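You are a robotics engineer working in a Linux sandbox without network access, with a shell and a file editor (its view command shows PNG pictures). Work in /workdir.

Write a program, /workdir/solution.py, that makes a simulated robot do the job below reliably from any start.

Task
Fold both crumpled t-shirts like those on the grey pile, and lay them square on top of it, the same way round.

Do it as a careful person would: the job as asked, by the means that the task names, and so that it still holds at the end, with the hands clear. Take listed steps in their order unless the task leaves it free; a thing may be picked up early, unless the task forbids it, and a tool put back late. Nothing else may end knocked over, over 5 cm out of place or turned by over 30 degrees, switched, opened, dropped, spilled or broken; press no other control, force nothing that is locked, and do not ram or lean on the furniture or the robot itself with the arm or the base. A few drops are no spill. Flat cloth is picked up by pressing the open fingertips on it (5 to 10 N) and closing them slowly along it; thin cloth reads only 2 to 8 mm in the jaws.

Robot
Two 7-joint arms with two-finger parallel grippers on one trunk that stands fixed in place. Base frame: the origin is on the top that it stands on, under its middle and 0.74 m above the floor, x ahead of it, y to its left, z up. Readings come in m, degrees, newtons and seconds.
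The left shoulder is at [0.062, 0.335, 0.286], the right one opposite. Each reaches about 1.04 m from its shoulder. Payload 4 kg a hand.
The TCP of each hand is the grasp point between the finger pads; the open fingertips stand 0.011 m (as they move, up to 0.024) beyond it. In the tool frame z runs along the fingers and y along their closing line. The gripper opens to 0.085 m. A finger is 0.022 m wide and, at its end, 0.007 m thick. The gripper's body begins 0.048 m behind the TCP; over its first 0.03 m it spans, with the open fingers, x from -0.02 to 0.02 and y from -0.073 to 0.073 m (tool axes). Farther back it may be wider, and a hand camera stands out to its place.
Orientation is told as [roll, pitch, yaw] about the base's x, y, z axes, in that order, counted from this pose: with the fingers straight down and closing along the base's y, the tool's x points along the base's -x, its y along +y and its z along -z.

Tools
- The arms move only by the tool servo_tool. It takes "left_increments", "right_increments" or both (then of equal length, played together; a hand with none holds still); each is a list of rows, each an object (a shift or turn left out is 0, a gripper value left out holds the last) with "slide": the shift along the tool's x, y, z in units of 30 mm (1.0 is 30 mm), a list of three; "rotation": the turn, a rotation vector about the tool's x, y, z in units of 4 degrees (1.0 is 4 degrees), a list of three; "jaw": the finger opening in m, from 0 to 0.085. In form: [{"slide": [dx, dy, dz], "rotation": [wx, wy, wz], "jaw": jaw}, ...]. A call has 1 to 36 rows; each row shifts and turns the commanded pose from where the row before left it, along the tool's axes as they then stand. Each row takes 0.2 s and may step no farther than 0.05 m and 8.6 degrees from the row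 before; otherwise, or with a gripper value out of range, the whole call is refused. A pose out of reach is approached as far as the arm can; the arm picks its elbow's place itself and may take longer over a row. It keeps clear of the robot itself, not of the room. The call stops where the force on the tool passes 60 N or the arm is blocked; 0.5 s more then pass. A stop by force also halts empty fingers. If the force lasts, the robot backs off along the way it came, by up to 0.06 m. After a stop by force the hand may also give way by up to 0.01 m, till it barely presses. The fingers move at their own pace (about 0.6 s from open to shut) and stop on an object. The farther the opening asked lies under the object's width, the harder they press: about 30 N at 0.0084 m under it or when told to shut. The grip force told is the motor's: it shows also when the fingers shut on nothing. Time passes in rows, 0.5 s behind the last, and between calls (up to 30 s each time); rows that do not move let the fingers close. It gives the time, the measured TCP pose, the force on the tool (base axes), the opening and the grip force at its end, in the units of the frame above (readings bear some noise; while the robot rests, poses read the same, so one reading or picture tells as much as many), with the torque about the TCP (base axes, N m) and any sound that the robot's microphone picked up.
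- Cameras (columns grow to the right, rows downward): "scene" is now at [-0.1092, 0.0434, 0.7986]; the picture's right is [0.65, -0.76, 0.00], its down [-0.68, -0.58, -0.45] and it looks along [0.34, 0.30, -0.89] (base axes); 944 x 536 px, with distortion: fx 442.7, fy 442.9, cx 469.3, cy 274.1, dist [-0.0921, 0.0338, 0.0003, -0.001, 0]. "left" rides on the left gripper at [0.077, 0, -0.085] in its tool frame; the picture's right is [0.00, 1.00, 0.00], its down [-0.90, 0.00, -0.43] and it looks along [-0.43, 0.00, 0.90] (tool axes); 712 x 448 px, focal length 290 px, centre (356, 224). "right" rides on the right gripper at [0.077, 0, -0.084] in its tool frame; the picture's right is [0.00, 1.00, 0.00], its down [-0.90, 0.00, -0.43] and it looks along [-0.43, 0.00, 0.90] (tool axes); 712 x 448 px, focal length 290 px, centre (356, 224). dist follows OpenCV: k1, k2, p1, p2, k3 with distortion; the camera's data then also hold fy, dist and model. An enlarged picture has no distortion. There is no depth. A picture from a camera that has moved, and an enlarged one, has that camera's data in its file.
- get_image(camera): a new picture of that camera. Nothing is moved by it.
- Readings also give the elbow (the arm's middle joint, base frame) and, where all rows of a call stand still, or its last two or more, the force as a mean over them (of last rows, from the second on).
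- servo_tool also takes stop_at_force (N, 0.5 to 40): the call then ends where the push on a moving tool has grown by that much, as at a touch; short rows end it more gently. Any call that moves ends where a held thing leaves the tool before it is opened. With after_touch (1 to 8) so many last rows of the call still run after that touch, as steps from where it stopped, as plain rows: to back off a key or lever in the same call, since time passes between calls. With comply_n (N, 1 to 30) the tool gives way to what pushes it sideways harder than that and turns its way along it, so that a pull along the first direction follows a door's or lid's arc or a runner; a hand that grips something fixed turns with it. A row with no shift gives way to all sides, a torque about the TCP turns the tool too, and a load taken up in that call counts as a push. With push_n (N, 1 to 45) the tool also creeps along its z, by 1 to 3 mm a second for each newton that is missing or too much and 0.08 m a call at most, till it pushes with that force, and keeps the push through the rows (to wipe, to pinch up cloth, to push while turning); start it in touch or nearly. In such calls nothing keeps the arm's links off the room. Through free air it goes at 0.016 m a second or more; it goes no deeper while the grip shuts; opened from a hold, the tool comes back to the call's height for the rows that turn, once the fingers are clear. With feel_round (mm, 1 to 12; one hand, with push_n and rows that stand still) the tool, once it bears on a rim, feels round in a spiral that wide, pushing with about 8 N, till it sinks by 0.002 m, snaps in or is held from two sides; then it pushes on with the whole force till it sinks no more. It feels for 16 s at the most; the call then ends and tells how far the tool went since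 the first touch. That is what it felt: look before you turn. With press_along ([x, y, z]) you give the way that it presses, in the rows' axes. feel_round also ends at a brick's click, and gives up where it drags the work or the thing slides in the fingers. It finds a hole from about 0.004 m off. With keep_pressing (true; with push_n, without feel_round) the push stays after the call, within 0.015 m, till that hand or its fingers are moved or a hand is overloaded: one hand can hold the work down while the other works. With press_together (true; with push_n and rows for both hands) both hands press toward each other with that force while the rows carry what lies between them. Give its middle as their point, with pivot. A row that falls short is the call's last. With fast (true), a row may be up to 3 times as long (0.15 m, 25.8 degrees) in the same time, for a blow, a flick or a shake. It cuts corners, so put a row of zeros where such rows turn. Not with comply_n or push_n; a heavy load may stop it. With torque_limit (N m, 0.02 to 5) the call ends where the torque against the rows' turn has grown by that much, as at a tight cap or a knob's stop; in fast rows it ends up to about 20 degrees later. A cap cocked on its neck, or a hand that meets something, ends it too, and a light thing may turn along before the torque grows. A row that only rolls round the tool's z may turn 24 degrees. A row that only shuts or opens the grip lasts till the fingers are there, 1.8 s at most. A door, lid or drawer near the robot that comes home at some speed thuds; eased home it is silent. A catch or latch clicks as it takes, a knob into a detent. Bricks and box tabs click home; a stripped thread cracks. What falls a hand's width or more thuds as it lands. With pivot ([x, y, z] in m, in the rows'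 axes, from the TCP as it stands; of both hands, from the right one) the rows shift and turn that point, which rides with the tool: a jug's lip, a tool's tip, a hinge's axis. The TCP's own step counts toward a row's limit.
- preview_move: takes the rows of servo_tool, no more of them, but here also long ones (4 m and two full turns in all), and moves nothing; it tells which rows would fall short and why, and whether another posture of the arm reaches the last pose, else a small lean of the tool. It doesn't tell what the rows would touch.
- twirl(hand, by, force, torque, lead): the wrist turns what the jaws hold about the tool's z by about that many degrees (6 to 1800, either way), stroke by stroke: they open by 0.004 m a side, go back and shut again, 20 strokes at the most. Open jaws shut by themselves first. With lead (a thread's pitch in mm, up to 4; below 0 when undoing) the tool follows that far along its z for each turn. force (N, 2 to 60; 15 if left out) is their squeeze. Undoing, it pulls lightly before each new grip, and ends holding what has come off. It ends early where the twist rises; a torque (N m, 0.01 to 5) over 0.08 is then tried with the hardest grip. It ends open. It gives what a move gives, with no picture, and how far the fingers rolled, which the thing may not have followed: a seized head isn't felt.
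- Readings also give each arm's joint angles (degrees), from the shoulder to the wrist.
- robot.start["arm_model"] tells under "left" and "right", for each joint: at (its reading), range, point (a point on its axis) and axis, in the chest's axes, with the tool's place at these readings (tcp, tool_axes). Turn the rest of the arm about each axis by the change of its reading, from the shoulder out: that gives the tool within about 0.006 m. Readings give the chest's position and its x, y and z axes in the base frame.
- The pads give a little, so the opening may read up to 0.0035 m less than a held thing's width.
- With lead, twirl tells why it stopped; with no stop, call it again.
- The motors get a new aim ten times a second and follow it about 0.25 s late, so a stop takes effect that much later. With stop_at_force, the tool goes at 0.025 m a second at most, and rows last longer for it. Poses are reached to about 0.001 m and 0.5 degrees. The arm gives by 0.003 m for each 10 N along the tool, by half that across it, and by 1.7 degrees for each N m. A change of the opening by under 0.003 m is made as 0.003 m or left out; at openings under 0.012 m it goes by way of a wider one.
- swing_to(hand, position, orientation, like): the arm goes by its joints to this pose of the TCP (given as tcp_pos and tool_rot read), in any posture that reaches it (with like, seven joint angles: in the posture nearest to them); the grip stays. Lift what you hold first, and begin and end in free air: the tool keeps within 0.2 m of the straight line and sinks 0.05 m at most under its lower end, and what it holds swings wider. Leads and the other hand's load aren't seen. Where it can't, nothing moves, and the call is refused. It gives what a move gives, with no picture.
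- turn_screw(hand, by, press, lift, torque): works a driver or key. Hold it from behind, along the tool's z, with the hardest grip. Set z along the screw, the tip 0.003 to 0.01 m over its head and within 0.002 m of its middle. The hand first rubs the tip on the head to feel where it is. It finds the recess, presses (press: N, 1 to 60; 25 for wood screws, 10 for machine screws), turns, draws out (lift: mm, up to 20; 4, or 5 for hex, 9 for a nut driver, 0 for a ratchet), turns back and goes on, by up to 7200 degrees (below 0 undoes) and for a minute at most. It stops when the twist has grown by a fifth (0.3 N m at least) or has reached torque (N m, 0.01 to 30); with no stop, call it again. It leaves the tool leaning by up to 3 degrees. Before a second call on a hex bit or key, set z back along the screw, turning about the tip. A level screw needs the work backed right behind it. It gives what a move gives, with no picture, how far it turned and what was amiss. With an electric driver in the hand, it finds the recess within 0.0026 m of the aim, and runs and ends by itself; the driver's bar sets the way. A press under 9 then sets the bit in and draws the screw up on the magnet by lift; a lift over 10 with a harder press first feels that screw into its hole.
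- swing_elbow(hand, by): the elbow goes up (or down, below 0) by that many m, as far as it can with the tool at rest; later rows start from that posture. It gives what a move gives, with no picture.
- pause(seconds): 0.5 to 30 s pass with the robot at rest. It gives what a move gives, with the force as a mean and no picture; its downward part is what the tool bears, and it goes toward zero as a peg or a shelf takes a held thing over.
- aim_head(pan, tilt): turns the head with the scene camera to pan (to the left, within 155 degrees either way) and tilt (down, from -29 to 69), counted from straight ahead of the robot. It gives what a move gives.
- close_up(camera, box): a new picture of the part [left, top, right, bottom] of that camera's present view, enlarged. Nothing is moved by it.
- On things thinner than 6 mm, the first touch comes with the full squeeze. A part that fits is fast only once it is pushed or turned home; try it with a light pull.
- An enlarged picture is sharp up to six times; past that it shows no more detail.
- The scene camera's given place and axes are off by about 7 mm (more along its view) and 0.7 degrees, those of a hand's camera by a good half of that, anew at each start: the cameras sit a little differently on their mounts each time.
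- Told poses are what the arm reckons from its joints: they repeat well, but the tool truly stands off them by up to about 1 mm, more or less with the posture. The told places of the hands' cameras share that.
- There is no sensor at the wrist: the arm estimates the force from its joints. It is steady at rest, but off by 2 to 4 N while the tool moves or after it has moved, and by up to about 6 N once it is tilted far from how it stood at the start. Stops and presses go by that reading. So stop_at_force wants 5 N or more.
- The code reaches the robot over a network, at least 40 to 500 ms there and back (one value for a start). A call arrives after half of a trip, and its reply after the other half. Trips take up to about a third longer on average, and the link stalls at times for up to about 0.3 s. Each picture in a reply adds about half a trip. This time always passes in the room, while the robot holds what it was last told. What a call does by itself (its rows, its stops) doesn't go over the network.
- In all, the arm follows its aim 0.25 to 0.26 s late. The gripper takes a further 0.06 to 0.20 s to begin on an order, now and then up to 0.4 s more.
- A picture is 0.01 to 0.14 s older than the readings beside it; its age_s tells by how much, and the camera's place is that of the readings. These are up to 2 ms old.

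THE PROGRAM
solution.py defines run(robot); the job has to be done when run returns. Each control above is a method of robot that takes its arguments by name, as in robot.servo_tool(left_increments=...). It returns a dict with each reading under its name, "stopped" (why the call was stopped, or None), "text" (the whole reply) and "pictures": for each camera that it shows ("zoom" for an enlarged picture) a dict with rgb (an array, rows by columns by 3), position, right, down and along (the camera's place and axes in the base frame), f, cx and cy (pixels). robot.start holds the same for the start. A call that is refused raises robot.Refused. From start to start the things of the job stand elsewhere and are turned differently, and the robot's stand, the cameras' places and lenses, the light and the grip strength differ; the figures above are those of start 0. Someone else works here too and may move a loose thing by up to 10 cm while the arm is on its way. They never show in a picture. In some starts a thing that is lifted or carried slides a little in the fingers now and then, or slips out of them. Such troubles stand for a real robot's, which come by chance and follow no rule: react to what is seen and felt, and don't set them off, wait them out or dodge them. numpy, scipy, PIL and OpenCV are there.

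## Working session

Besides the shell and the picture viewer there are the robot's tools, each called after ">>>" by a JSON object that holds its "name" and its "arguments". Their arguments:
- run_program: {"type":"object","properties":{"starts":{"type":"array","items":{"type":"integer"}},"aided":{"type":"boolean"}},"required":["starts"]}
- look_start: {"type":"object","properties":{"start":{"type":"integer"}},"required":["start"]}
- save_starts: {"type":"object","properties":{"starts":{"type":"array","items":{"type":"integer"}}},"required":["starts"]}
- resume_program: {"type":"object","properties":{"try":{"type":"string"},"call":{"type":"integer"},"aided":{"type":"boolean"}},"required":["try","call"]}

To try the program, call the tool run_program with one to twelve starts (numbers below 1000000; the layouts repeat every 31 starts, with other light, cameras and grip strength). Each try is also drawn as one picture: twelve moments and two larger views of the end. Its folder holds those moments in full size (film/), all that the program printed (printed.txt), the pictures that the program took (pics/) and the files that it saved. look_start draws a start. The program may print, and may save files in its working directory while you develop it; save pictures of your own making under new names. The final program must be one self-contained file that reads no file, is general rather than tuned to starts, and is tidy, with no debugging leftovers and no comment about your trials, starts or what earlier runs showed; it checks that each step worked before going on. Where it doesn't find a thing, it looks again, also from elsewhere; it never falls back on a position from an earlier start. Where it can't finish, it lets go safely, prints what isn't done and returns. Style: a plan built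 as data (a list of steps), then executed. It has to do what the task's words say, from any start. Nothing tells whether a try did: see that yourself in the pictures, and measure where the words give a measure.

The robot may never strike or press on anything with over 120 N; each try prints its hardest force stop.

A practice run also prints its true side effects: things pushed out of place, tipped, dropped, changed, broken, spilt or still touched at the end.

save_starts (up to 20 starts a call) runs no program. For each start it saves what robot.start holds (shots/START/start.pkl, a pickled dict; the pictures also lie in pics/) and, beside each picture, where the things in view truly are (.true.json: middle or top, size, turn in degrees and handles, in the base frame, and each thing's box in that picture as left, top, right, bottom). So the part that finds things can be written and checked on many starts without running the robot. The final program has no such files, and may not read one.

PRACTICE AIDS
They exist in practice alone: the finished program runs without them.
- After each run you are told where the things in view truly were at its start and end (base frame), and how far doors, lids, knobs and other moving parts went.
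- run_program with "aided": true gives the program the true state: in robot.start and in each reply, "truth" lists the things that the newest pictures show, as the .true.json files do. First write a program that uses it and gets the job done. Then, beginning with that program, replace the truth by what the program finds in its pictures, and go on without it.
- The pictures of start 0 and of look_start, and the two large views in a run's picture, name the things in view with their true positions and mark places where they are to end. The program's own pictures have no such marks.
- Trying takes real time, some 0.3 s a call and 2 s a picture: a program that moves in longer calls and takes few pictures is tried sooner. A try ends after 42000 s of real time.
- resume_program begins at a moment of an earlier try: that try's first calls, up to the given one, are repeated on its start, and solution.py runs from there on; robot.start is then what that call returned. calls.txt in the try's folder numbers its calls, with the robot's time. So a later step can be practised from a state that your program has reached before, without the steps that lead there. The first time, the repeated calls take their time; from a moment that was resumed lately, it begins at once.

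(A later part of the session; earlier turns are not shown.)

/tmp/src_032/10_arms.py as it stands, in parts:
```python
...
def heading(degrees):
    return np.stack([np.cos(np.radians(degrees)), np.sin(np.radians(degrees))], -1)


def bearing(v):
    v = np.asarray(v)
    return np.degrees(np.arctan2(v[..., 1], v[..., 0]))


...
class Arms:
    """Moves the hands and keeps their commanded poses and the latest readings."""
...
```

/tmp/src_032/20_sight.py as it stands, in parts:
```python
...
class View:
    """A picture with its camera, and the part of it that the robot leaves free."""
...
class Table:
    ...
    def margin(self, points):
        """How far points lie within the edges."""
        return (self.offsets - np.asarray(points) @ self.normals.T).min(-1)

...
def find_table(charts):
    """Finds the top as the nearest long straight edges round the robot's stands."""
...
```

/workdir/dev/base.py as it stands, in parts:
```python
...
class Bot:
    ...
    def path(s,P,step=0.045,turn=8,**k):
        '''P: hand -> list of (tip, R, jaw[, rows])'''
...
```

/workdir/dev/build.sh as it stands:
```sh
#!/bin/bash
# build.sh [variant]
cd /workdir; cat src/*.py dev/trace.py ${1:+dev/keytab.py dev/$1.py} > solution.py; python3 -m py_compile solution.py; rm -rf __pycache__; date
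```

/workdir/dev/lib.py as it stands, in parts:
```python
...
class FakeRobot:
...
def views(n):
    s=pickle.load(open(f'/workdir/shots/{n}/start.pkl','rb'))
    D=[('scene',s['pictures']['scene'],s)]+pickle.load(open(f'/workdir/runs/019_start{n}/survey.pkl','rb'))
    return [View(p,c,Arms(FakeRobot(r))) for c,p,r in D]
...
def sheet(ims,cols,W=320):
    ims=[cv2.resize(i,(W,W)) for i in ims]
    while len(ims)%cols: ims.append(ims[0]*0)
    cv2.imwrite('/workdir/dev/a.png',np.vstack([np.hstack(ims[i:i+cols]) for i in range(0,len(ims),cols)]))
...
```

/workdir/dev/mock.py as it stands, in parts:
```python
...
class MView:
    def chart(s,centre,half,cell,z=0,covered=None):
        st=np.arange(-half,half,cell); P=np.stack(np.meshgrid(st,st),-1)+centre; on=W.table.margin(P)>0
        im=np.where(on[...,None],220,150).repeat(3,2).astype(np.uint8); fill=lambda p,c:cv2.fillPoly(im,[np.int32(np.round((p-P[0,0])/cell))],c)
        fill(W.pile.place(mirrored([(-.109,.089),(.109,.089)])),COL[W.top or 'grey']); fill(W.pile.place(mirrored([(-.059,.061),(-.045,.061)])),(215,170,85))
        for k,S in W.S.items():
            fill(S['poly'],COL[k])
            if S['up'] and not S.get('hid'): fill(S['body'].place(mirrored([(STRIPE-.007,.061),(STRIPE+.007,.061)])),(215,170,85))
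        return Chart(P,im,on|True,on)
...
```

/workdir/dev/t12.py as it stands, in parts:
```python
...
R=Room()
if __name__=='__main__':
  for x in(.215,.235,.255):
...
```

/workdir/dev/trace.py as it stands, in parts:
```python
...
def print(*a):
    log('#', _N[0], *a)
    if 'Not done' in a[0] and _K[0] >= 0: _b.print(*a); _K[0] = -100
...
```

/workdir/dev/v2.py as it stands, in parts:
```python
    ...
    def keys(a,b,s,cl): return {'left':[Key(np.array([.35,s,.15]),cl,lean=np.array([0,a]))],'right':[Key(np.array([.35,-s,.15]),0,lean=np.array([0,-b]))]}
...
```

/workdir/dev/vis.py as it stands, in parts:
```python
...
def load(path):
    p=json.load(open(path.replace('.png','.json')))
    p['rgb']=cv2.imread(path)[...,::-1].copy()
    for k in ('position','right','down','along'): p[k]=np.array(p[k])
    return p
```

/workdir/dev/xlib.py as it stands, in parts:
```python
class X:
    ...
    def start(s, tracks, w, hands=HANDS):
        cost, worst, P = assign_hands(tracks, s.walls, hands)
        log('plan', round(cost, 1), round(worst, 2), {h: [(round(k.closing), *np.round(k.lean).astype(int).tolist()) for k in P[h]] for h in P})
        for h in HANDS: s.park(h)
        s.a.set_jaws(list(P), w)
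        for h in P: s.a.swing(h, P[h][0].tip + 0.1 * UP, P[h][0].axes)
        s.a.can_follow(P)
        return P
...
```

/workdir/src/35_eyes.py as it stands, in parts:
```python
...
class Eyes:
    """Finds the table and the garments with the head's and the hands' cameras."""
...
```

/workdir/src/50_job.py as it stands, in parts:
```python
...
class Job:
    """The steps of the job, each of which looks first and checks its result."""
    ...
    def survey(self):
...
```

View /workdir/runs/035_start31/film.png

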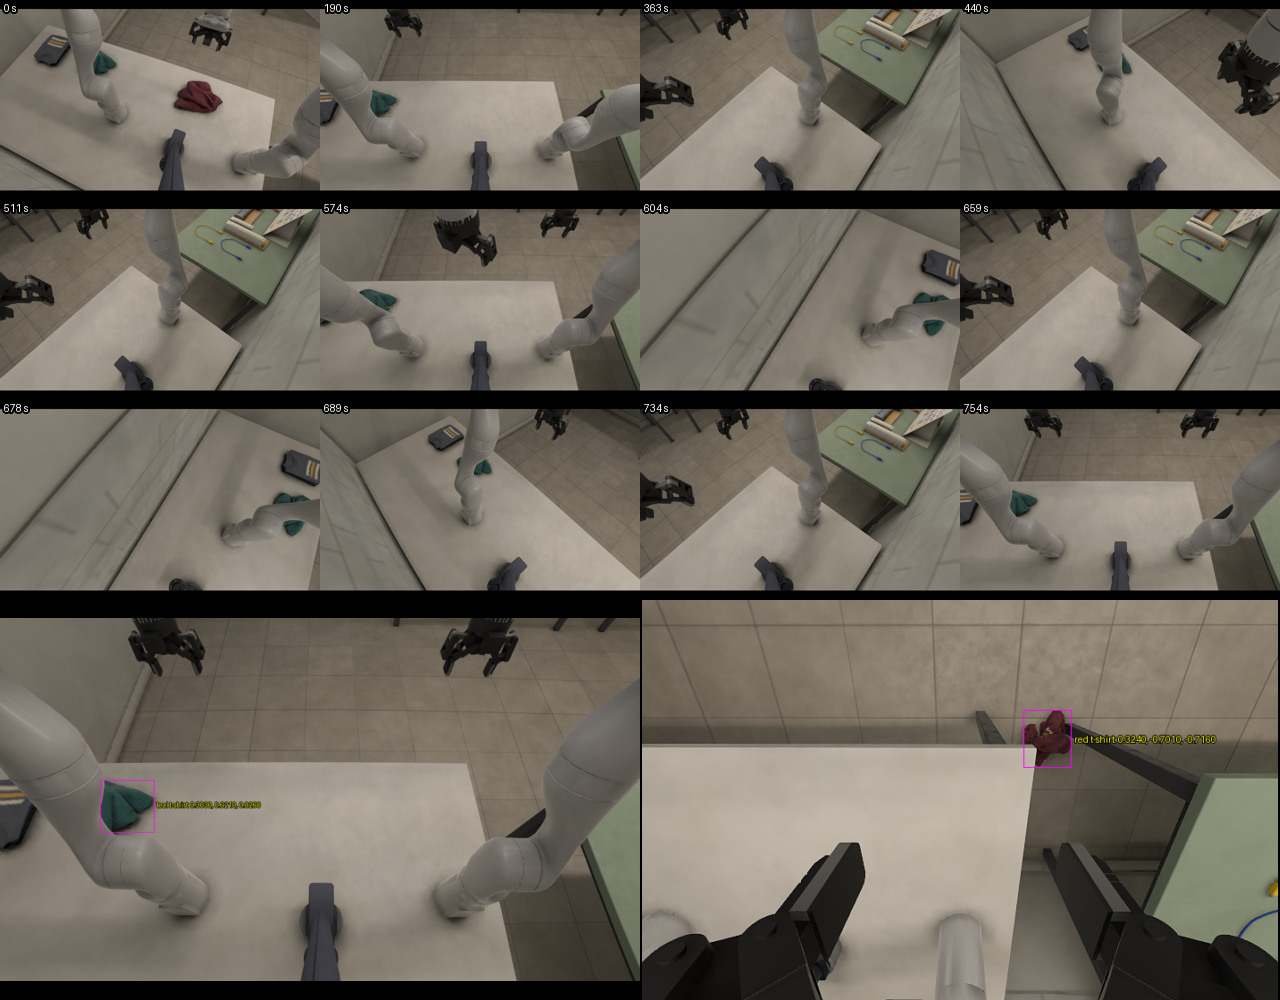

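```bash
cd /workdir && sed -n 1,50p runs/035_start31/log.txt | cut -c1-200 | grep -v -E "get_ima|aim_hea"; cat dev/after.py dev/ss.py dev/lib.py
```

```text
[11] swing_t r5/21 t24.8  r0: [ 0.5  -0.33  0.3 ] F[-1  1  0] w0.0851 q[ 1 18  2 82 -1 80  1]
[12] swing_t r7/28 t35.8  l0: [0.194 0.61  0.48 ] F[1 2 1] w0.0851 q[-73  -2   2  74 -10 104  62]
[14] swing_t r3/32 t40.9  l0: [0.5   0.329 0.299] F[-1  2  1] w0.0851 q[-1 18 -2 82  0 80  0]
[15] swing_t r3/35 t45.3  r0: [ 0.195 -0.61   0.48 ] F[ 0  1 -1] w0.0851 q[-75  -2  -1  74 -10 104  62]
[17] swing_t r3/39 t50.4  r0: [ 0.5  -0.33  0.3 ] F[ 0  0 -1] w0.0851 q[ 0 18  0 82  0 80  0]
[18] swing_t r3/41 t54.1  l0: [0.305 0.566 0.48 ] F[1 2 1] w0.0851 q[-28   0   8  71   8 102 -52]
  sight tea [0.303 0.627] 0 [[[0.314, 0.605, 0.001], [0.316, 0.672, 0.001], [0.317, 0.715, 0.005], [0.319, 0.523, 0.001]], [0.364, 0.718, 0.001], 0.24, 0.073]
[20] swing_t r3/45 t59.6  l0: [ 0.276 -0.004  0.479] F[0 2 1] w0.0851 q[52  6 -7 65  2 99 -9]
  sight red [ 0.306 -0.034] 0 [[[0.284, -0.02, 0.001], [0.316, -0.079, 0.001], [0.336, -0.116, 0.005], [0.238, 0.049, 0.001]], [0.297, -0.143, 0.001], 0.24, 0.073]
[22] swing_t r4/51 t67.0  l0: [0.264 0.905 0.329] F[0 1 2] w0.0851 q[-70  34   2  51  -2  84   2]
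  sight fol [0.286 0.926] 0 {'name': 'folded grey t-shirt', 'centre': [0.28, 0.933, 0.01], 'size': [0.189, 0.229, 0.021], 'yaw': 89.0, 'tilt': 0, 'foot_top_z': [-0.002, 0.022]}
[24] swing_t r20/151 t104.3  l0: [0.27  0.008 0.48 ] F[1 3 1] w0.0851 q[52  4 -7 67  2 99 -8]
  sight red [ 0.306 -0.035] 0 [[[0.284, -0.02, 0.001], [0.316, -0.079, 0.001], [0.336, -0.116, 0.005], [0.238, 0.049, 0.001]], [0.297, -0.143, 0.001], 0.24, 0.073]
# 25 r155 haul [('r', 4.0, 0.4), ('r', 4.5, 0.5)]
[26] swing_t r4/158 t110.7  l0: [0.5  0.33 0.3 ] F[-1  1  2] w0.0851 q[ 0 18  0 82  0 80  0]
[27] servo_t r2/160 t112.2  r1: [ 0.5  -0.33  0.3 ] F[ 0  0 -1] w0.0347 q[ 0 18  0 82  0 80  0]
[28] swing_t r3/162 t116.3  r0: [0.223 0.056 0.159] F[ 1 -1  1] w0.0347 q[ 66  22  -2 104   2  53 -27]
[29] preview r0/163 tNone 
[31] servo_t r9/173 t119.1  r4: [0.223 0.056 0.028] F[-1 -1  0] w0.0347 q[ 67  36  -1 113   3  30 -28]
[32] servo_t r153/326 t128.6  r14: [0.223 0.055 0.024] F[-1 -1 -1] w0.0035 q[ 66  36  -1 113   3  29 -28]
[33] servo_t r77/403 t134.7  r22: [ 0.32  -0.269  0.483] F[1 0 0] w0.0035 q[ 42 -10  27  78  -1 106 -10]
[34] servo_t r71/474 t140.0  r18: [ 0.319 -0.849  0.013] F[0 1 0] w0.0035 q[-39  61  49  77 -47  64  46]
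[35] servo_t r57/531 t143.5  r7: [ 0.31  -0.858  0.061] F[-1 -2  0] w0.0262 q[-40  57  52  74 -44  69  45]
[36] servo_t r1/532 t145.0  r3: [ 0.319 -0.85   0.172] F[ 0  0 -1] w0.0262 q[-38  50  56  67 -40  82  40]
[37] servo_t r1/533 t146.7  r1: [ 0.318 -0.85   0.171] F[ 0  0 -1] w0.0851 q[-38  50  56  67 -40  82  40]
[38] swing_t r4/537 t153.0  r0: [ 0.32  -0.504  0.479] F[-1  0  0] w0.0851 q[-18  -2   5  73  10 104 -64]
exec(open('/workdir/dev/lib.py').read())
# after.py cols width move-regex half runglobs : first shirt sighting after each such move
import re; ims=[]
for d in [f for g in sys.argv[5:] for f in sorted(glob.glob('/workdir/runs/'+g))]:
    L=open(d+'/log.txt').read(); fs=sorted(glob.glob(d+'/s*.pkl')); v=re.search(r'^# V (.*)',L,re.M)
    for n,m in re.findall(r'^# (\d+) r\d+ (\w+) \[\(',L,re.M):
        f=[f for f in fs if int(f[-8:-4])>int(n)+8]
        if f and re.search(sys.argv[3],m): ims.append(draw(load_sight(f[0]),f"{d.split('start')[1]}/{n} {m[:4]} {v[1].replace('0.','.') if v else ''}",float(sys.argv[4])))
print(len(ims)); sheet(ims,int(sys.argv[1]),int(sys.argv[2]))
exec(open('/workdir/dev/lib.py').read())
# ss.py cols width by-regex globs
import re
fs=[f for g in sys.argv[4:] for f in sorted(glob.glob(g))]; ims=[]
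for f in fs:
    d=pickle.load(open(f,'rb'))
    if re.search(sys.argv[3],d['by']): ims.append(draw(load_sight(f),f.split('start')[1].replace('/s',' ')[:-4]+' '+d['by'][:5]))
print(len(ims)); sheet(ims,int(sys.argv[1]),int(sys.argv[2]))
import glob,pickle,time,sys,json
for _f in sorted(glob.glob('/workdir/src/*.py')): exec(compile(open(_f).read(),_f,'exec'))
np.set_printoptions(precision=3,suppress=True,linewidth=200)
class FakeRobot:
    def __init__(s,r): s.start=r
def views(n):
    s=pickle.load(open(f'/workdir/shots/{n}/start.pkl','rb'))
    D=[('scene',s['pictures']['scene'],s)]+pickle.load(open(f'/workdir/runs/019_start{n}/survey.pkl','rb'))
    return [View(p,c,Arms(FakeRobot(r))) for c,p,r in D]
PILES={0:(.279,.925,90),1:(.71,.457,45),5:(.922,.669,45),6:(.179,.775,90),7:(.128,.925,90),12:(.851,.598,45),13:(.229,.875,90),18:(.329,.275,90),26:(.851,.598,45),27:(.329,.175,90),29:(.781,.528,45),30:(.279,.225,90)}
PILES.update({23:(.329,.675,90),2:(.329,.375,90)})
def table_of(n):
    x,y,a=PILES[n]; N=heading(a-90+np.arange(4)*90.); return Table(N,N@[x,y]+[.181,.2,.61,1.39])
def load_view(path):
    p=json.load(open(path.replace('.png','.json'))); p['rgb']=cv2.imread(path)[...,::-1].copy()
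    r={}
    for h,s in (('left',1),('right',-1)):
        r.update({h+'_tcp_pos':[.47,s*.4,.32],h+'_tool_rot':[0,0,0],h+'_elbow':[.16,s*.35,.69],h+'_width':.085})
    cam=path[:-4].split('_')[-1]
    return View(p,'right' if cam=='zoom' else cam,Arms(FakeRobot(r)))
RED,TEAL=np.array([.58,.15]),np.array([-.46,.02])
def draw(S,name=''):
    c=S.chart; im=np.uint8(np.clip(np.exp(c.light[...,None]+np.dstack([c.tint[...,1],0*c.light,c.tint[...,0]]))*220,0,255)); im[~c.seen]//=3
    P=lambda p:tuple(np.round(c.cells(p)).astype(int).tolist())
    cv2.polylines(im,[np.int32(c.cells(S.outline))],True,(0,255,255),1)
    h=S.hem()
    if h:
        F,(a,b)=h; cv2.polylines(im,[np.int32(c.cells(F.place(PATTERN)))],True,(255,0,0),1); cv2.line(im,P(F.place((0,a))),P(F.place((0,b))),(0,255,0),2)
    B=S.body()
    if B: cv2.line(im,P(B.origin),P(B.place((LENGTH,0))),(255,255,255),1)
    for i,t in enumerate(S.tips()[:3]): cv2.circle(im,P(t),4-i,(255,0,255),-1)
    im=im[::-1].copy(); im=np.ascontiguousarray(np.rot90(im)); cv2.putText(im,name,(3,12),0,.45,(255,0,0),1); return im
def sheet(ims,cols,W=320):
    ims=[cv2.resize(i,(W,W)) for i in ims]
    while len(ims)%cols: ims.append(ims[0]*0)
    cv2.imwrite('/workdir/dev/a.png',np.vstack([np.hstack(ims[i:i+cols]) for i in range(0,len(ims),cols)]))
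def load_sight(f):
    d=pickle.load(open(f,'rb')); im=cv2.imdecode(d['png'],-1); n=im.shape[0]; st=np.arange(n)*d['cell']; P=np.stack(np.meshgrid(st,st),-1)+d['corner']; T=Table(*d['table'])
    c=Chart.__new__(Chart); c.places,c.seen,c.corner,c.cell=P,im[...,3]>0,d['corner'],d['cell']; tone=np.log((np.float32(im[...,:3])+8)/228)
    c.light,c.tint=tone.mean(-1),tone[...,::2]-tone[...,1:2]; c.stripe=c.seen&(c.tint[...,1]<-.36)&(c.light>-.9); c.rgb=im[...,:3]
    E=Eyes(None); E.table=T; S=E.find_in(c,Garment('',d['tint'],None,0)); S.d=d; S.truth=d['truth'].get(d['key']); return S
def draw(S,name='',half=.33,hem=True):
    c=S.chart; im=np.uint8(255*(c.rgb[...,::-1]/255.)**.7); im[~c.seen]//=2; im=np.ascontiguousarray(im)
    P=lambda p:tuple(np.round(c.cells(p)).astype(int).tolist())
    h=None
    if h: cv2.line(im,P(h[0].place((0,-h[1]))),P(h[0].place((0,h[1]))),(0,255,0),1)
    if S.truth and 'own_corners' in S.truth and hem:
        for i,t in enumerate(S.truth['own_corners']): cv2.circle(im,P(t[:2]),4,(0,0,255) if i<2 else (255,0,0),-1)
    x,y=P(S.middle); r=int(half/c.cell); im=cv2.copyMakeBorder(im,r,r,r,r,0)[y:y+2*r,x:x+2*r]
    im=np.ascontiguousarray(np.rot90(im[::-1])); cv2.putText(im,name,(3,int(55*half)),0,1.8*half,(255,0,0),1); return im
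def why(fit,room=Room()):
    names=['far','near','j1','j2','j5','j6','wristax','cam']+[f'fix{i}' for i in range(13)]+[f'wall{i}' for _ in room.walls for i in range(13)]; o=[]; B=[]
    for h,K in fit.paths.items():
        s,j,b=strain(h,with_midpoints([k.tip for k in K]),tool_axes(with_midpoints([k.closing for k in K]),with_midpoints([k.lean for k in K])),room.plus(parked_balls(other(h))) if len(fit.paths)==1 else room); B.append(b)
        i,c=np.unravel_index(s.argmax(),s.shape); o.append(f"{h[0]} {names[c]}@{i/2}={s.max():.1f} roll{np.unwrap(j[::2,6],period=360).round().astype(int)} lean{[int(norm(k.lean)) for k in K]}")
    if len(B)==2: g=gaps(B[0],ARM_RADII,B[1],ARM_RADII); i,c=np.unravel_index(g.argmin(),g.shape); o.append(f'gap b{c}@{i/2}={g.min():.3f}')
    return f'{fit.cost:.1f}/{fit.worst:.2f} '+' ; '.join(o)
```

```bash
cd /workdir && export OMP_NUM_THREADS=1 && ls runs/035_start31/pics | head -12; python3 - <<'EOF'
exec(open('/workdir/dev/lib.py').read())
for d in sorted(glob.glob('runs/03[1-5]*')):
    f=sorted(glob.glob(d+'/s*.pkl'))
    if f:
        T=pickle.load(open(f[min(3,len(f)-1)],'rb'))['table']; print(d[5:], int(bearing(T[0][0])), T[1], (T[1][:2]+T[1][2:]))
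print(json.load(open(sorted(glob.glob('runs/035_start31/pics/*.json'))[3])).keys())
EOF
```

```text
000_left.json
000_left.png
000_right.json
000_right.png
000_scene.json
000_scene.png
002_scene.json
002_scene.png
004_scene.json
004_scene.png
006_scene.json
006_scene.png
031_start0 0 [0.468 1.109 0.328 0.448] [0.796 1.557]
031_start1 -44 [0.375 1.063 0.426 0.555] [0.8   1.618]
031_start12 -44 [0.368 1.5   0.426 0.347] [0.794 1.847]
031_start19 0 [0.518 0.901 0.276 0.7  ] [0.794 1.601]
031_start21 0 [0.468 0.858 0.32  0.758] [0.787 1.616]
031_start23 0 [0.519 0.894 0.271 0.698] [0.791 1.591]
032_start0 0 [0.469 1.109 0.328 0.444] [0.796 1.553]
032_start1 -44 [0.374 1.063 0.426 0.555] [0.801 1.619]
032_start13 0 [0.424 1.055 0.355 0.483] [0.779 1.538]
032_start19 0 [0.517 0.901 0.277 0.7  ] [0.794 1.601]
032_start23 0 [0.519 0.894 0.115 0.698] [0.634 1.592]
032_start24 0 [0.47  0.809 0.321 0.718] [0.791 1.527]
032_start28 0 [0.504 0.393 0.281 1.176] [0.785 1.57 ]
032_start30 0 [0.454 0.44  0.321 1.116] [0.775 1.557]
032_start5 -44 [0.375 1.359 0.423 0.254] [0.798 1.613]
032_start6 0 [0.371 1.004 0.424 0.608] [0.795 1.612]
032_start7 0 [0.322 1.154 0.474 0.449] [0.796 1.603]
032_start9 -45 [0.369 1.184 0.417 0.402] [0.786 1.586]
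033_start26 -44 [0.373 1.5   0.426 0.35 ] [0.799 1.85 ]
033_start36 -44 [0.364 1.5   0.423 0.25 ] [0.787 1.75 ]
033_start43 -44 [0.374 1.5   0.422 0.346] [0.795 1.846]
033_start5 -44 [0.382 1.5   0.425 0.255] [0.807 1.755]
033_start67 -44 [0.366 1.5   0.426 0.251] [0.792 1.751]
034_start5 -44 [0.383 1.5   0.425 0.255] [0.808 1.755]
035_start31 0 [0.468 1.151 0.1   0.97 ] [0.568 2.121]
035_start32 -46 [0.372 1.008 0.409 0.541] [0.782 1.549]
035_start37 0 [0.371 0.986 0.421 0.591] [0.792 1.577]
035_start38 0 [0.32  1.177 0.473 0.451] [0.793 1.628]
035_start44 0 [0.414 1.083 0.111 0.502] [0.525 1.584]
035_start59 0 [0.521 1.5   0.278 1.191] [0.798 2.691]
dict_keys(['position', 'right', 'down', 'along', 'f', 'cx', 'cy', 'fy', 'dist', 'model', 'age_s'])
```

```bash
cd /workdir && cat > dev/v8.py <<'EOF'

def variant(robot):
    job = Job(robot); R = []
    v0 = Eyes.view
    def view(self, camera):
        V = v0(self, camera); p = dict(self.arms.readings['pictures'][camera]); p['rgb'] = cv2.imencode('.png', p['rgb'])[1]
        R.append((camera, p, {k: v for k, v in self.arms.readings.items() if k not in ('pictures', 'arm_model', 'truth')})); return V
    Eyes.view = view
    try: job.survey()
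    finally: _pickle.dump(R, open('views.pk', 'wb'))
EOF
dev/build.sh v8; cat dev/keytab.py | cut -c1-200 | head -5
```

```text
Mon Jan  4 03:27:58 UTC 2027
KEYS= {(385.7, 469.3, 274.1): 3, (405.6, 469.3, 274.1): 54, (485.1, 469.3, 274.1): 23, (455.2, 469.3, 274.1): 8, (441.6, 469.3, 274.1): 5, (405.5, 469.3, 274.1): 17, (378.7, 469.3, 274.1): 147, (459.5
def start_no(robot):
    p=robot.start['pictures']['scene']; return KEYS.get((p['f'],p['cx'],p['cy']))
```

>>> {"name": "run_program", "arguments": {"starts": [31,44,100,101,102,103,104,105,107,108,109,110], "aided": true}}

```text
start 31: the program ran to its end; ended at 68 s after 23 calls; force stops 0; side effects: none; picture: runs/036_start31/film.png
truly, at the start (base frame, m): red t-shirt middle [0.301, -0.028, 0.026], its own corners (two of the hem, then the upper outer ends) [[0.284, -0.02, 0.001], [0.316, -0.079, 0.001], [0.336, -0.116, 0.005], [0.238, 0.049, 0.001]], the middle of its top edge [0.297, -0.143, 0.001], 24% lying open; teal t-shirt middle [0.303, 0.621, 0.026], its own corners (two of the hem, then the upper outer ends) [[0.314, 0.605, 0.001], [0.316, 0.672, 0.001], [0.317, 0.715, 0.005], [0.319, 0.523, 0.001]], the middle of its top edge [0.364, 0.718, 0.001], 24% lying open
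truly, at the end (base frame, m): red t-shirt middle [0.301, -0.028, 0.026], its own corners (two of the hem, then the upper outer ends) [[0.284, -0.02, 0.001], [0.316, -0.079, 0.001], [0.336, -0.116, 0.005], [0.238, 0.049, 0.001]], the middle of its top edge [0.297, -0.143, 0.001], 24% lying open; teal t-shirt middle [0.303, 0.621, 0.026], its own corners (two of the hem, then the upper outer ends) [[0.314, 0.605, 0.001], [0.316, 0.672, 0.001], [0.317, 0.715, 0.005], [0.319, 0.523, 0.001]], the middle of its top edge [0.364, 0.718, 0.001], 24% lying open; folded grey t-shirt middle [0.279, 0.925, 0.031], turned 91.0 degrees; folded grey t-shirt middle [0.28, 0.933, 0.01], turned 89.0 degrees

start 44: the program ran to its end; ended at 40 s after 17 calls; force stops 0; side effects: none; picture: runs/036_start44/film.png
truly, at the start (base frame, m): red t-shirt middle [0.258, -0.068, 0.026], its own corners (two of the hem, then the upper outer ends) [[0.24, -0.063, 0.001], [0.28, -0.117, 0.001], [0.306, -0.15, 0.005], [0.184, -0.003, 0.001]], the middle of its top edge [0.272, -0.182, 0.001], 24% lying open; teal t-shirt middle [0.182, 0.589, 0.026], its own corners (two of the hem, then the upper outer ends) [[0.194, 0.575, 0.001], [0.192, 0.642, 0.001], [0.19, 0.684, 0.005], [0.204, 0.493, 0.001]], the middle of its top edge [0.237, 0.69, 0.001], 24% lying open; folded grey t-shirt middle [0.229, 0.875, 0.031], turned 91.0 degrees; folded grey t-shirt middle [0.23, 0.883, 0.01], turned 89.0 degrees
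truly, at the end (base frame, m): red t-shirt middle [0.258, -0.068, 0.026], its own corners (two of the hem, then the upper outer ends) [[0.24, -0.063, 0.001], [0.28, -0.117, 0.001], [0.306, -0.15, 0.005], [0.184, -0.003, 0.001]], the middle of its top edge [0.272, -0.182, 0.001], 24% lying open; teal t-shirt middle [0.182, 0.589, 0.026], its own corners (two of the hem, then the upper outer ends) [[0.194, 0.575, 0.001], [0.192, 0.642, 0.001], [0.19, 0.684, 0.005], [0.204, 0.493, 0.001]], the middle of its top edge [0.237, 0.69, 0.001], 24% lying open; folded grey t-shirt middle [0.229, 0.875, 0.031], turned 91.0 degrees; folded grey t-shirt middle [0.23, 0.883, 0.01], turned 89.0 degrees

start 100: the program ran to its end; ended at 44 s after 17 calls; force stops 0; side effects: none; picture: runs/036_start100/film.png
truly, at the start (base frame, m): red t-shirt middle [0.172, -0.002, 0.026], its own corners (two of the hem, then the upper outer ends) [[0.153, 0.001, 0.001], [0.198, -0.048, 0.001], [0.227, -0.079, 0.005], [0.092, 0.057, 0.001]], the middle of its top edge [0.196, -0.114, 0.001], 24% lying open; teal t-shirt middle [0.091, 0.634, 0.026], its own corners (two of the hem, then the upper outer ends) [[0.109, 0.627, 0.001], [0.075, 0.685, 0.001], [0.053, 0.721, 0.005], [0.157, 0.56, 0.001]], the middle of its top edge [0.091, 0.749, 0.001], 24% lying open
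truly, at the end (base frame, m): red t-shirt middle [0.172, -0.002, 0.026], its own corners (two of the hem, then the upper outer ends) [[0.153, 0.001, 0.001], [0.198, -0.048, 0.001], [0.227, -0.079, 0.005], [0.092, 0.057, 0.001]], the middle of its top edge [0.196, -0.114, 0.001], 24% lying open; teal t-shirt middle [0.091, 0.634, 0.026], its own corners (two of the hem, then the upper outer ends) [[0.109, 0.627, 0.001], [0.075, 0.685, 0.001], [0.053, 0.721, 0.005], [0.157, 0.56, 0.001]], the middle of its top edge [0.091, 0.749, 0.001], 24% lying open; folded grey t-shirt middle [0.129, 0.925, 0.031], turned 91.0 degrees; folded grey t-shirt middle [0.13, 0.933, 0.01], turned 89.0 degrees

start 101: the program ran to its end; ended at 40 s after 17 calls; force stops 0; side effects: none; picture: runs/036_start101/film.png
truly, at the start (base frame, m): red t-shirt middle [0.304, -0.029, 0.026], its own corners (two of the hem, then the upper outer ends) [[0.285, -0.029, 0.001], [0.336, -0.072, 0.001], [0.368, -0.099, 0.005], [0.218, 0.019, 0.001]], the middle of its top edge [0.341, -0.138, 0.001], 24% lying open; teal t-shirt middle [0.317, 0.561, 0.026], its own corners (two of the hem, then the upper outer ends) [[0.332, 0.55, 0.001], [0.312, 0.614, 0.001], [0.298, 0.654, 0.005], [0.365, 0.475, 0.001]], the middle of its top edge [0.341, 0.673, 0.001], 23% lying open
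truly, at the end (base frame, m): red t-shirt middle [0.304, -0.029, 0.026], its own corners (two of the hem, then the upper outer ends) [[0.285, -0.029, 0.001], [0.336, -0.072, 0.001], [0.368, -0.099, 0.005], [0.218, 0.019, 0.001]], the middle of its top edge [0.341, -0.138, 0.001], 24% lying open; teal t-shirt middle [0.317, 0.561, 0.026], its own corners (two of the hem, then the upper outer ends) [[0.332, 0.55, 0.001], [0.312, 0.614, 0.001], [0.298, 0.654, 0.005], [0.365, 0.475, 0.001]], the middle of its top edge [0.341, 0.673, 0.001], 23% lying open; folded grey t-shirt middle [0.279, 0.875, 0.031], turned 91.0 degrees; folded grey t-shirt middle [0.28, 0.883, 0.01], turned 89.0 degrees

start 102: the program ran to its end; ended at 65 s after 25 calls; force stops 0; side effects: none; picture: runs/036_start102/film.png
truly, at the start (base frame, m): red t-shirt middle [0.235, -0.049, 0.026], its own corners (two of the hem, then the upper outer ends) [[0.23, -0.031, 0.001], [0.202, -0.092, 0.001], [0.185, -0.13, 0.005], [0.257, 0.047, 0.001]], the middle of its top edge [0.14, -0.115, 0.001], 24% lying open; teal t-shirt middle [0.604, 0.386, 0.026], its own corners (two of the hem, then the upper outer ends) [[0.608, 0.368, 0.001], [0.636, 0.429, 0.001], [0.652, 0.468, 0.005], [0.582, 0.29, 0.001]], the middle of its top edge [0.697, 0.453, 0.001], 24% lying open
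truly, at the end (base frame, m): red t-shirt middle [0.235, -0.049, 0.026], its own corners (two of the hem, then the upper outer ends) [[0.23, -0.031, 0.001], [0.202, -0.092, 0.001], [0.185, -0.13, 0.005], [0.257, 0.047, 0.001]], the middle of its top edge [0.14, -0.115, 0.001], 24% lying open; teal t-shirt middle [0.604, 0.386, 0.026], its own corners (two of the hem, then the upper outer ends) [[0.608, 0.368, 0.001], [0.636, 0.429, 0.001], [0.652, 0.468, 0.005], [0.582, 0.29, 0.001]], the middle of its top edge [0.697, 0.453, 0.001], 24% lying open; folded grey t-shirt middle [0.816, 0.563, 0.031], turned 46.0 degrees; folded grey t-shirt middle [0.823, 0.568, 0.01], turned 44.0 degrees

start 103: the program ran to its end; ended at 46 s after 17 calls; force stops 0; side effects: none; picture: runs/036_start103/film.png
truly, at the start (base frame, m): red t-shirt middle [0.206, -0.048, 0.026], its own corners (two of the hem, then the upper outer ends) [[0.192, -0.036, 0.001], [0.203, -0.102, 0.001], [0.211, -0.143, 0.005], [0.17, 0.044, 0.001]], the middle of its top edge [0.165, -0.156, 0.001], 24% lying open; teal t-shirt middle [0.241, 0.508, 0.026], its own corners (two of the hem, then the upper outer ends) [[0.256, 0.496, 0.001], [0.241, 0.561, 0.001], [0.231, 0.602, 0.005], [0.282, 0.418, 0.001]], the middle of its top edge [0.275, 0.617, 0.001], 24% lying open
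truly, at the end (base frame, m): red t-shirt middle [0.206, -0.048, 0.026], its own corners (two of the hem, then the upper outer ends) [[0.192, -0.036, 0.001], [0.203, -0.102, 0.001], [0.211, -0.143, 0.005], [0.17, 0.044, 0.001]], the middle of its top edge [0.165, -0.156, 0.001], 24% lying open; teal t-shirt middle [0.241, 0.508, 0.026], its own corners (two of the hem, then the upper outer ends) [[0.256, 0.496, 0.001], [0.241, 0.561, 0.001], [0.231, 0.602, 0.005], [0.282, 0.418, 0.001]], the middle of its top edge [0.275, 0.617, 0.001], 24% lying open; folded grey t-shirt middle [0.179, 0.825, 0.031], turned 91.0 degrees; folded grey t-shirt middle [0.179, 0.833, 0.01], turned 89.0 degrees

start 104: the program ran to its end; ended at 42 s after 17 calls; force stops 0; side effects: none; picture: runs/036_start104/film.png
truly, at the start (base frame, m): red t-shirt middle [0.286, -0.028, 0.026], its own corners (two of the hem, then the upper outer ends) [[0.283, -0.009, 0.001], [0.249, -0.067, 0.001], [0.228, -0.103, 0.005], [0.317, 0.066, 0.001]], the middle of its top edge [0.185, -0.084, 0.001], 24% lying open; teal t-shirt middle [0.744, 0.447, 0.026], its own corners (two of the hem, then the upper outer ends) [[0.748, 0.429, 0.001], [0.778, 0.489, 0.001], [0.797, 0.527, 0.005], [0.718, 0.352, 0.001]], the middle of its top edge [0.841, 0.51, 0.001], 24% lying open
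truly, at the end (base frame, m): red t-shirt middle [0.286, -0.028, 0.026], its own corners (two of the hem, then the upper outer ends) [[0.283, -0.009, 0.001], [0.249, -0.067, 0.001], [0.228, -0.103, 0.005], [0.317, 0.066, 0.001]], the middle of its top edge [0.185, -0.084, 0.001], 24% lying open; teal t-shirt middle [0.744, 0.447, 0.026], its own corners (two of the hem, then the upper outer ends) [[0.748, 0.429, 0.001], [0.778, 0.489, 0.001], [0.797, 0.527, 0.005], [0.718, 0.352, 0.001]], the middle of its top edge [0.841, 0.51, 0.001], 24% lying open; folded grey t-shirt middle [0.922, 0.669, 0.031], turned 46.0 degrees; folded grey t-shirt middle [0.929, 0.674, 0.01], turned 44.0 degrees

start 105: the program ran to its end; ended at 55 s after 25 calls; force stops 0; side effects: none; picture: runs/036_start105/film.png
truly, at the start (base frame, m): red t-shirt middle [0.224, -0.011, 0.026], its own corners (two of the hem, then the upper outer ends) [[0.222, 0.008, 0.001], [0.185, -0.047, 0.001], [0.161, -0.082, 0.005], [0.262, 0.081, 0.001]], the middle of its top edge [0.12, -0.06, 0.001], 24% lying open; teal t-shirt middle [0.615, 0.413, 0.026], its own corners (two of the hem, then the upper outer ends) [[0.615, 0.394, 0.001], [0.658, 0.446, 0.001], [0.685, 0.478, 0.005], [0.568, 0.327, 0.001]], the middle of its top edge [0.724, 0.452, 0.001], 24% lying open
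truly, at the end (base frame, m): red t-shirt middle [0.224, -0.011, 0.026], its own corners (two of the hem, then the upper outer ends) [[0.222, 0.008, 0.001], [0.185, -0.047, 0.001], [0.161, -0.082, 0.005], [0.262, 0.081, 0.001]], the middle of its top edge [0.12, -0.06, 0.001], 24% lying open; teal t-shirt middle [0.615, 0.413, 0.026], its own corners (two of the hem, then the upper outer ends) [[0.615, 0.394, 0.001], [0.658, 0.446, 0.001], [0.685, 0.478, 0.005], [0.568, 0.327, 0.001]], the middle of its top edge [0.724, 0.452, 0.001], 24% lying open; folded grey t-shirt middle [0.851, 0.598, 0.031], turned 46.0 degrees; folded grey t-shirt middle [0.858, 0.603, 0.01], turned 44.0 degrees

start 107: the program ran to its end; ended at 54 s after 21 calls; force stops 0; side effects: none; picture: runs/036_start107/film.png
truly, at the start (base frame, m): red t-shirt middle [0.295, 0.1, 0.026], its own corners (two of the hem, then the upper outer ends) [[0.28, 0.11, 0.001], [0.298, 0.046, 0.001], [0.31, 0.006, 0.005], [0.25, 0.188, 0.001]], the middle of its top edge [0.266, -0.012, 0.001], 24% lying open; teal t-shirt middle [0.378, 0.695, 0.026], its own corners (two of the hem, then the upper outer ends) [[0.39, 0.68, 0.001], [0.387, 0.747, 0.001], [0.385, 0.789, 0.005], [0.401, 0.598, 0.001]], the middle of its top edge [0.431, 0.796, 0.001], 24% lying open; folded grey t-shirt middle [0.328, 0.975, 0.031], turned 91.0 degrees
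truly, at the end (base frame, m): red t-shirt middle [0.295, 0.1, 0.026], its own corners (two of the hem, then the upper outer ends) [[0.28, 0.11, 0.001], [0.298, 0.046, 0.001], [0.31, 0.006, 0.005], [0.25, 0.188, 0.001]], the middle of its top edge [0.266, -0.012, 0.001], 24% lying open; teal t-shirt middle [0.378, 0.695, 0.026], its own corners (two of the hem, then the upper outer ends) [[0.39, 0.68, 0.001], [0.387, 0.747, 0.001], [0.385, 0.789, 0.005], [0.401, 0.598, 0.001]], the middle of its top edge [0.431, 0.796, 0.001], 24% lying open; folded grey t-shirt middle [0.328, 0.975, 0.031], turned 91.0 degrees; folded grey t-shirt middle [0.329, 0.984, 0.01], turned 89.0 degrees

start 108: the program ran to its end; ended at 53 s after 19 calls; force stops 0; side effects: none; picture: runs/036_start108/film.png
truly, at the start (base frame, m): red t-shirt middle [0.271, -0.025, 0.026], its own corners (two of the hem, then the upper outer ends) [[0.252, -0.025, 0.001], [0.303, -0.068, 0.001], [0.335, -0.095, 0.005], [0.184, 0.023, 0.001]], the middle of its top edge [0.309, -0.134, 0.001], 24% lying open; teal t-shirt middle [0.308, 0.587, 0.026], its own corners (two of the hem, then the upper outer ends) [[0.323, 0.576, 0.001], [0.307, 0.641, 0.001], [0.297, 0.682, 0.005], [0.35, 0.498, 0.001]], the middle of its top edge [0.342, 0.698, 0.001], 24% lying open; folded grey t-shirt middle [0.329, 0.875, 0.031], turned 91.0 degrees; folded grey t-shirt middle [0.33, 0.883, 0.01], turned 89.0 degrees
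truly, at the end (base frame, m): red t-shirt middle [0.271, -0.025, 0.026], its own corners (two of the hem, then the upper outer ends) [[0.252, -0.025, 0.001], [0.303, -0.068, 0.001], [0.335, -0.095, 0.005], [0.184, 0.023, 0.001]], the middle of its top edge [0.309, -0.134, 0.001], 24% lying open; teal t-shirt middle [0.308, 0.587, 0.026], its own corners (two of the hem, then the upper outer ends) [[0.323, 0.576, 0.001], [0.307, 0.641, 0.001], [0.297, 0.682, 0.005], [0.35, 0.498, 0.001]], the middle of its top edge [0.342, 0.698, 0.001], 24% lying open; folded grey t-shirt middle [0.329, 0.875, 0.031], turned 91.0 degrees; folded grey t-shirt middle [0.33, 0.883, 0.01], turned 89.0 degrees

start 109: the program ran to its end; ended at 61 s after 27 calls; force stops 0; side effects: none; picture: runs/036_start109/film.png
truly, at the start (base frame, m): red t-shirt middle [0.245, 0.043, 0.026], its own corners (two of the hem, then the upper outer ends) [[0.245, 0.062, 0.001], [0.203, 0.009, 0.001], [0.177, -0.024, 0.005], [0.29, 0.131, 0.001]], the middle of its top edge [0.138, 0.001, 0.001], 24% lying open; teal t-shirt middle [0.768, 0.434, 0.026], its own corners (two of the hem, then the upper outer ends) [[0.773, 0.416, 0.001], [0.799, 0.478, 0.001], [0.815, 0.517, 0.005], [0.749, 0.337, 0.001]], the middle of its top edge [0.86, 0.503, 0.001], 24% lying open
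truly, at the end (base frame, m): red t-shirt middle [0.245, 0.043, 0.026], its own corners (two of the hem, then the upper outer ends) [[0.245, 0.062, 0.001], [0.203, 0.009, 0.001], [0.177, -0.024, 0.005], [0.29, 0.131, 0.001]], the middle of its top edge [0.138, 0.001, 0.001], 24% lying open; teal t-shirt middle [0.768, 0.434, 0.026], its own corners (two of the hem, then the upper outer ends) [[0.773, 0.416, 0.001], [0.799, 0.478, 0.001], [0.815, 0.517, 0.005], [0.749, 0.337, 0.001]], the middle of its top edge [0.86, 0.503, 0.001], 24% lying open; folded grey t-shirt middle [0.922, 0.669, 0.031], turned 46.0 degrees; folded grey t-shirt middle [0.929, 0.674, 0.01], turned 44.0 degrees

start 110: the program ran to its end; ended at 54 s after 23 calls; force stops 0; side effects: none; picture: runs/036_start110/film.png
truly, at the start (base frame, m): red t-shirt middle [0.289, -0.335, 0.026], its own corners (two of the hem, then the upper outer ends) [[0.27, -0.332, 0.001], [0.315, -0.381, 0.001], [0.344, -0.412, 0.005], [0.208, -0.277, 0.001]], the middle of its top edge [0.313, -0.447, 0.001], 24% lying open; teal t-shirt middle [0.368, 0.257, 0.026], its own corners (two of the hem, then the upper outer ends) [[0.38, 0.242, 0.001], [0.378, 0.309, 0.001], [0.376, 0.351, 0.005], [0.39, 0.16, 0.001]], the middle of its top edge [0.423, 0.358, 0.001], 24% lying open
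truly, at the end (base frame, m): red t-shirt middle [0.289, -0.335, 0.026], its own corners (two of the hem, then the upper outer ends) [[0.27, -0.332, 0.001], [0.315, -0.381, 0.001], [0.344, -0.412, 0.005], [0.208, -0.277, 0.001]], the middle of its top edge [0.313, -0.447, 0.001], 24% lying open; teal t-shirt middle [0.368, 0.257, 0.026], its own corners (two of the hem, then the upper outer ends) [[0.38, 0.242, 0.001], [0.378, 0.309, 0.001], [0.376, 0.351, 0.005], [0.39, 0.16, 0.001]], the middle of its top edge [0.423, 0.358, 0.001], 24% lying open; folded grey t-shirt middle [0.329, 0.575, 0.031], turned 91.0 degrees; folded grey t-shirt middle [0.329, 0.584, 0.01], turned 89.0 degrees
```

```bash
cd /workdir && export OMP_NUM_THREADS=1 && cat > dev/t20.py <<'EOF'
exec(open('/workdir/dev/lib.py').read())
import os,re
PL={0:(.279,.925,90),1:(.71,.457,45),2:(.329,.375,90),5:(.922,.669,45),6:(.179,.775,90),7:(.129,.925,90),8:(.279,.875,90),9:(.816,.563,45),10:(.179,.825,90),11:(.922,.669,45),12:(.851,.598,45),13:(.229,.875,90),14:(.328,.975,90),15:(.329,.875,90),16:(.922,.669,45),17:(.329,.575,90),18:(.329,.275,90),19:(.329,.675,90),23:(.329,.675,90),26:(.851,.598,45),27:(.329,.175,90),28:(.329,.175,90),29:(.781,.528,45),30:(.279,.225,90)}
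def head_views(d):
    if os.path.exists(d+'/views.pk'):
        R=pickle.load(open(d+'/views.pk','rb'))[:5]
        return [View(dict(p,rgb=cv2.imdecode(p['rgb'],1)),c,Arms(FakeRobot(r))) for c,p,r in R]
    n=int(d.split('start')[1]); f=f'/workdir/shots/{n}/start.pkl'
    if not os.path.exists(f): f=f'/workdir/shots/{n%31}/start.pkl'
    r=pickle.load(open(f,'rb')); V=[]
    for i in (2,4,6,8,10):
        p=json.load(open(f'{d}/pics/{i:03d}_scene.json')); p['rgb']=cv2.imread(f'{d}/pics/{i:03d}_scene.png')[...,::-1]; V.append(View(p,'scene',Arms(FakeRobot(r))))
    return V
def surveys():
    seen=set()
    for d in sorted(glob.glob('/workdir/runs/0[23]*'),reverse=True):
        n=int(d.split('start')[1])
        if n in seen or not (os.path.exists(d+'/views.pk') or all(os.path.exists(f'{d}/pics/{i:03d}_scene.png') for i in (2,4,6,8,10))): continue
        seen.add(n); yield n,d
def mosaic(C):
    L=np.array([np.where(c.seen,c.light,np.nan) for c in C]); T=np.array([np.where(c.seen[...,None],c.tint,np.nan) for c in C])
    l=np.nanmedian(L,0); t=np.nanmedian(T,0)
    return np.uint8(np.clip(np.nan_to_num(np.exp(l[...,None]+np.dstack([t[...,1],0*l,t[...,0]]))*220),0,255))
if __name__=='__main__':
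    import warnings; warnings.simplefilter('ignore'); ims=[]; os.makedirs('/tmp/sv',exist_ok=True)
    for n,d in surveys():
        if len(sys.argv)>1 and str(n) not in sys.argv[1].split(','): continue
        if not os.path.exists(f'/tmp/sv/{n}.pk'): pickle.dump(head_views(d),open(f'/tmp/sv/{n}.pk','wb'))
        C=[v.chart((0,0),1.5,.005) for v in pickle.load(open(f'/tmp/sv/{n}.pk','rb'))]; t=time.time(); T=find_table(C); t=time.time()-t
        e=''
        if n%31 in PL:
            x,y,a=PL[n%31]; N=heading(a-90+np.arange(4)*90.); e=np.round((T.offsets-(N@[x,y]+[.185,.215,.615,1.385]))*100).astype(int); e=f'{bearing(T.normals[0])-a+90:.1f} {e}'
        print(n,e or T.offsets,end=' | ')
        im=mosaic(C); m=np.uint8(T.margin(C[0].places)>0); im[(m-cv2.erode(m,np.ones((3,3))))>0]=(0,0,255)
        im=np.ascontiguousarray(np.rot90(im[::-1])); cv2.putText(im,str(n),(5,25),0,1,(255,0,0),2); ims.append(im)
    print(t); sheet(ims[:12],int(sys.argv[2]) if len(sys.argv)>2 else 4,int(sys.argv[3]) if len(sys.argv)>3 else 350)
EOF
python3 dev/t20.py
```

```text
44 0.3 [  0  -1 -27  -1] | 31 -0.4 [  1   1 -24  50] | 110 -0.2 [ 0  0 -1 -1] | 109 0.9 [ 1 16  0 -1] | 108 0.3 [  1   1 -18  -1] | 107 -0.1 [ -3   1 -25  -2] | 105 -0.5 [ 0  0 -2 -1] | 104 0.2 [ 0 16 -2 -1] | 103 0.5 [ -5   1 -35  78] | 102 0.0 [ 2 31 -1  0] | 101 0.3 [-3  0 -1  0] | 100 0.1 [ 0  0 -1 -1] | 59 0.3 [  0 111  -1  -2] | 38 0.4 [-1  4 -1 -1] | 37 -0.6 [ 0  0 -1 -2] | 32 -1.0 [ 0 -3 -3 -2] | 5 0.7 [ 2 16 -1 -1] | 67 -0.0 [ 0 16 -1 -1] | 43 0.4 [ 1 26 -6 -1] | 36 0.0 [ 0 16 -1 -1] | 26 0.2 [ 0 26 -1 -1] | 9 -0.4 [ 1 -1 -2 -1] | 7 -0.0 [ 0  1 -1 -1] | 6 0.3 [ 1  1 -1  0] | 30 0.6 [-1  0 -2 -4] | 28 0.9 [-2  0 -1 -3] | 24 [0.448 0.809 0.321 0.718] | 23 -0.0 [  1   0 -17  -1] | 19 -0.1 [ 1  1 -1 -1] | 13 -0.5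 [-4 -4 -3 -3] | 1 0.6 [ 1  2 -1  0] | 0 -0.9 [-2 -3 -1 -2] | 0.3114936351776123
```

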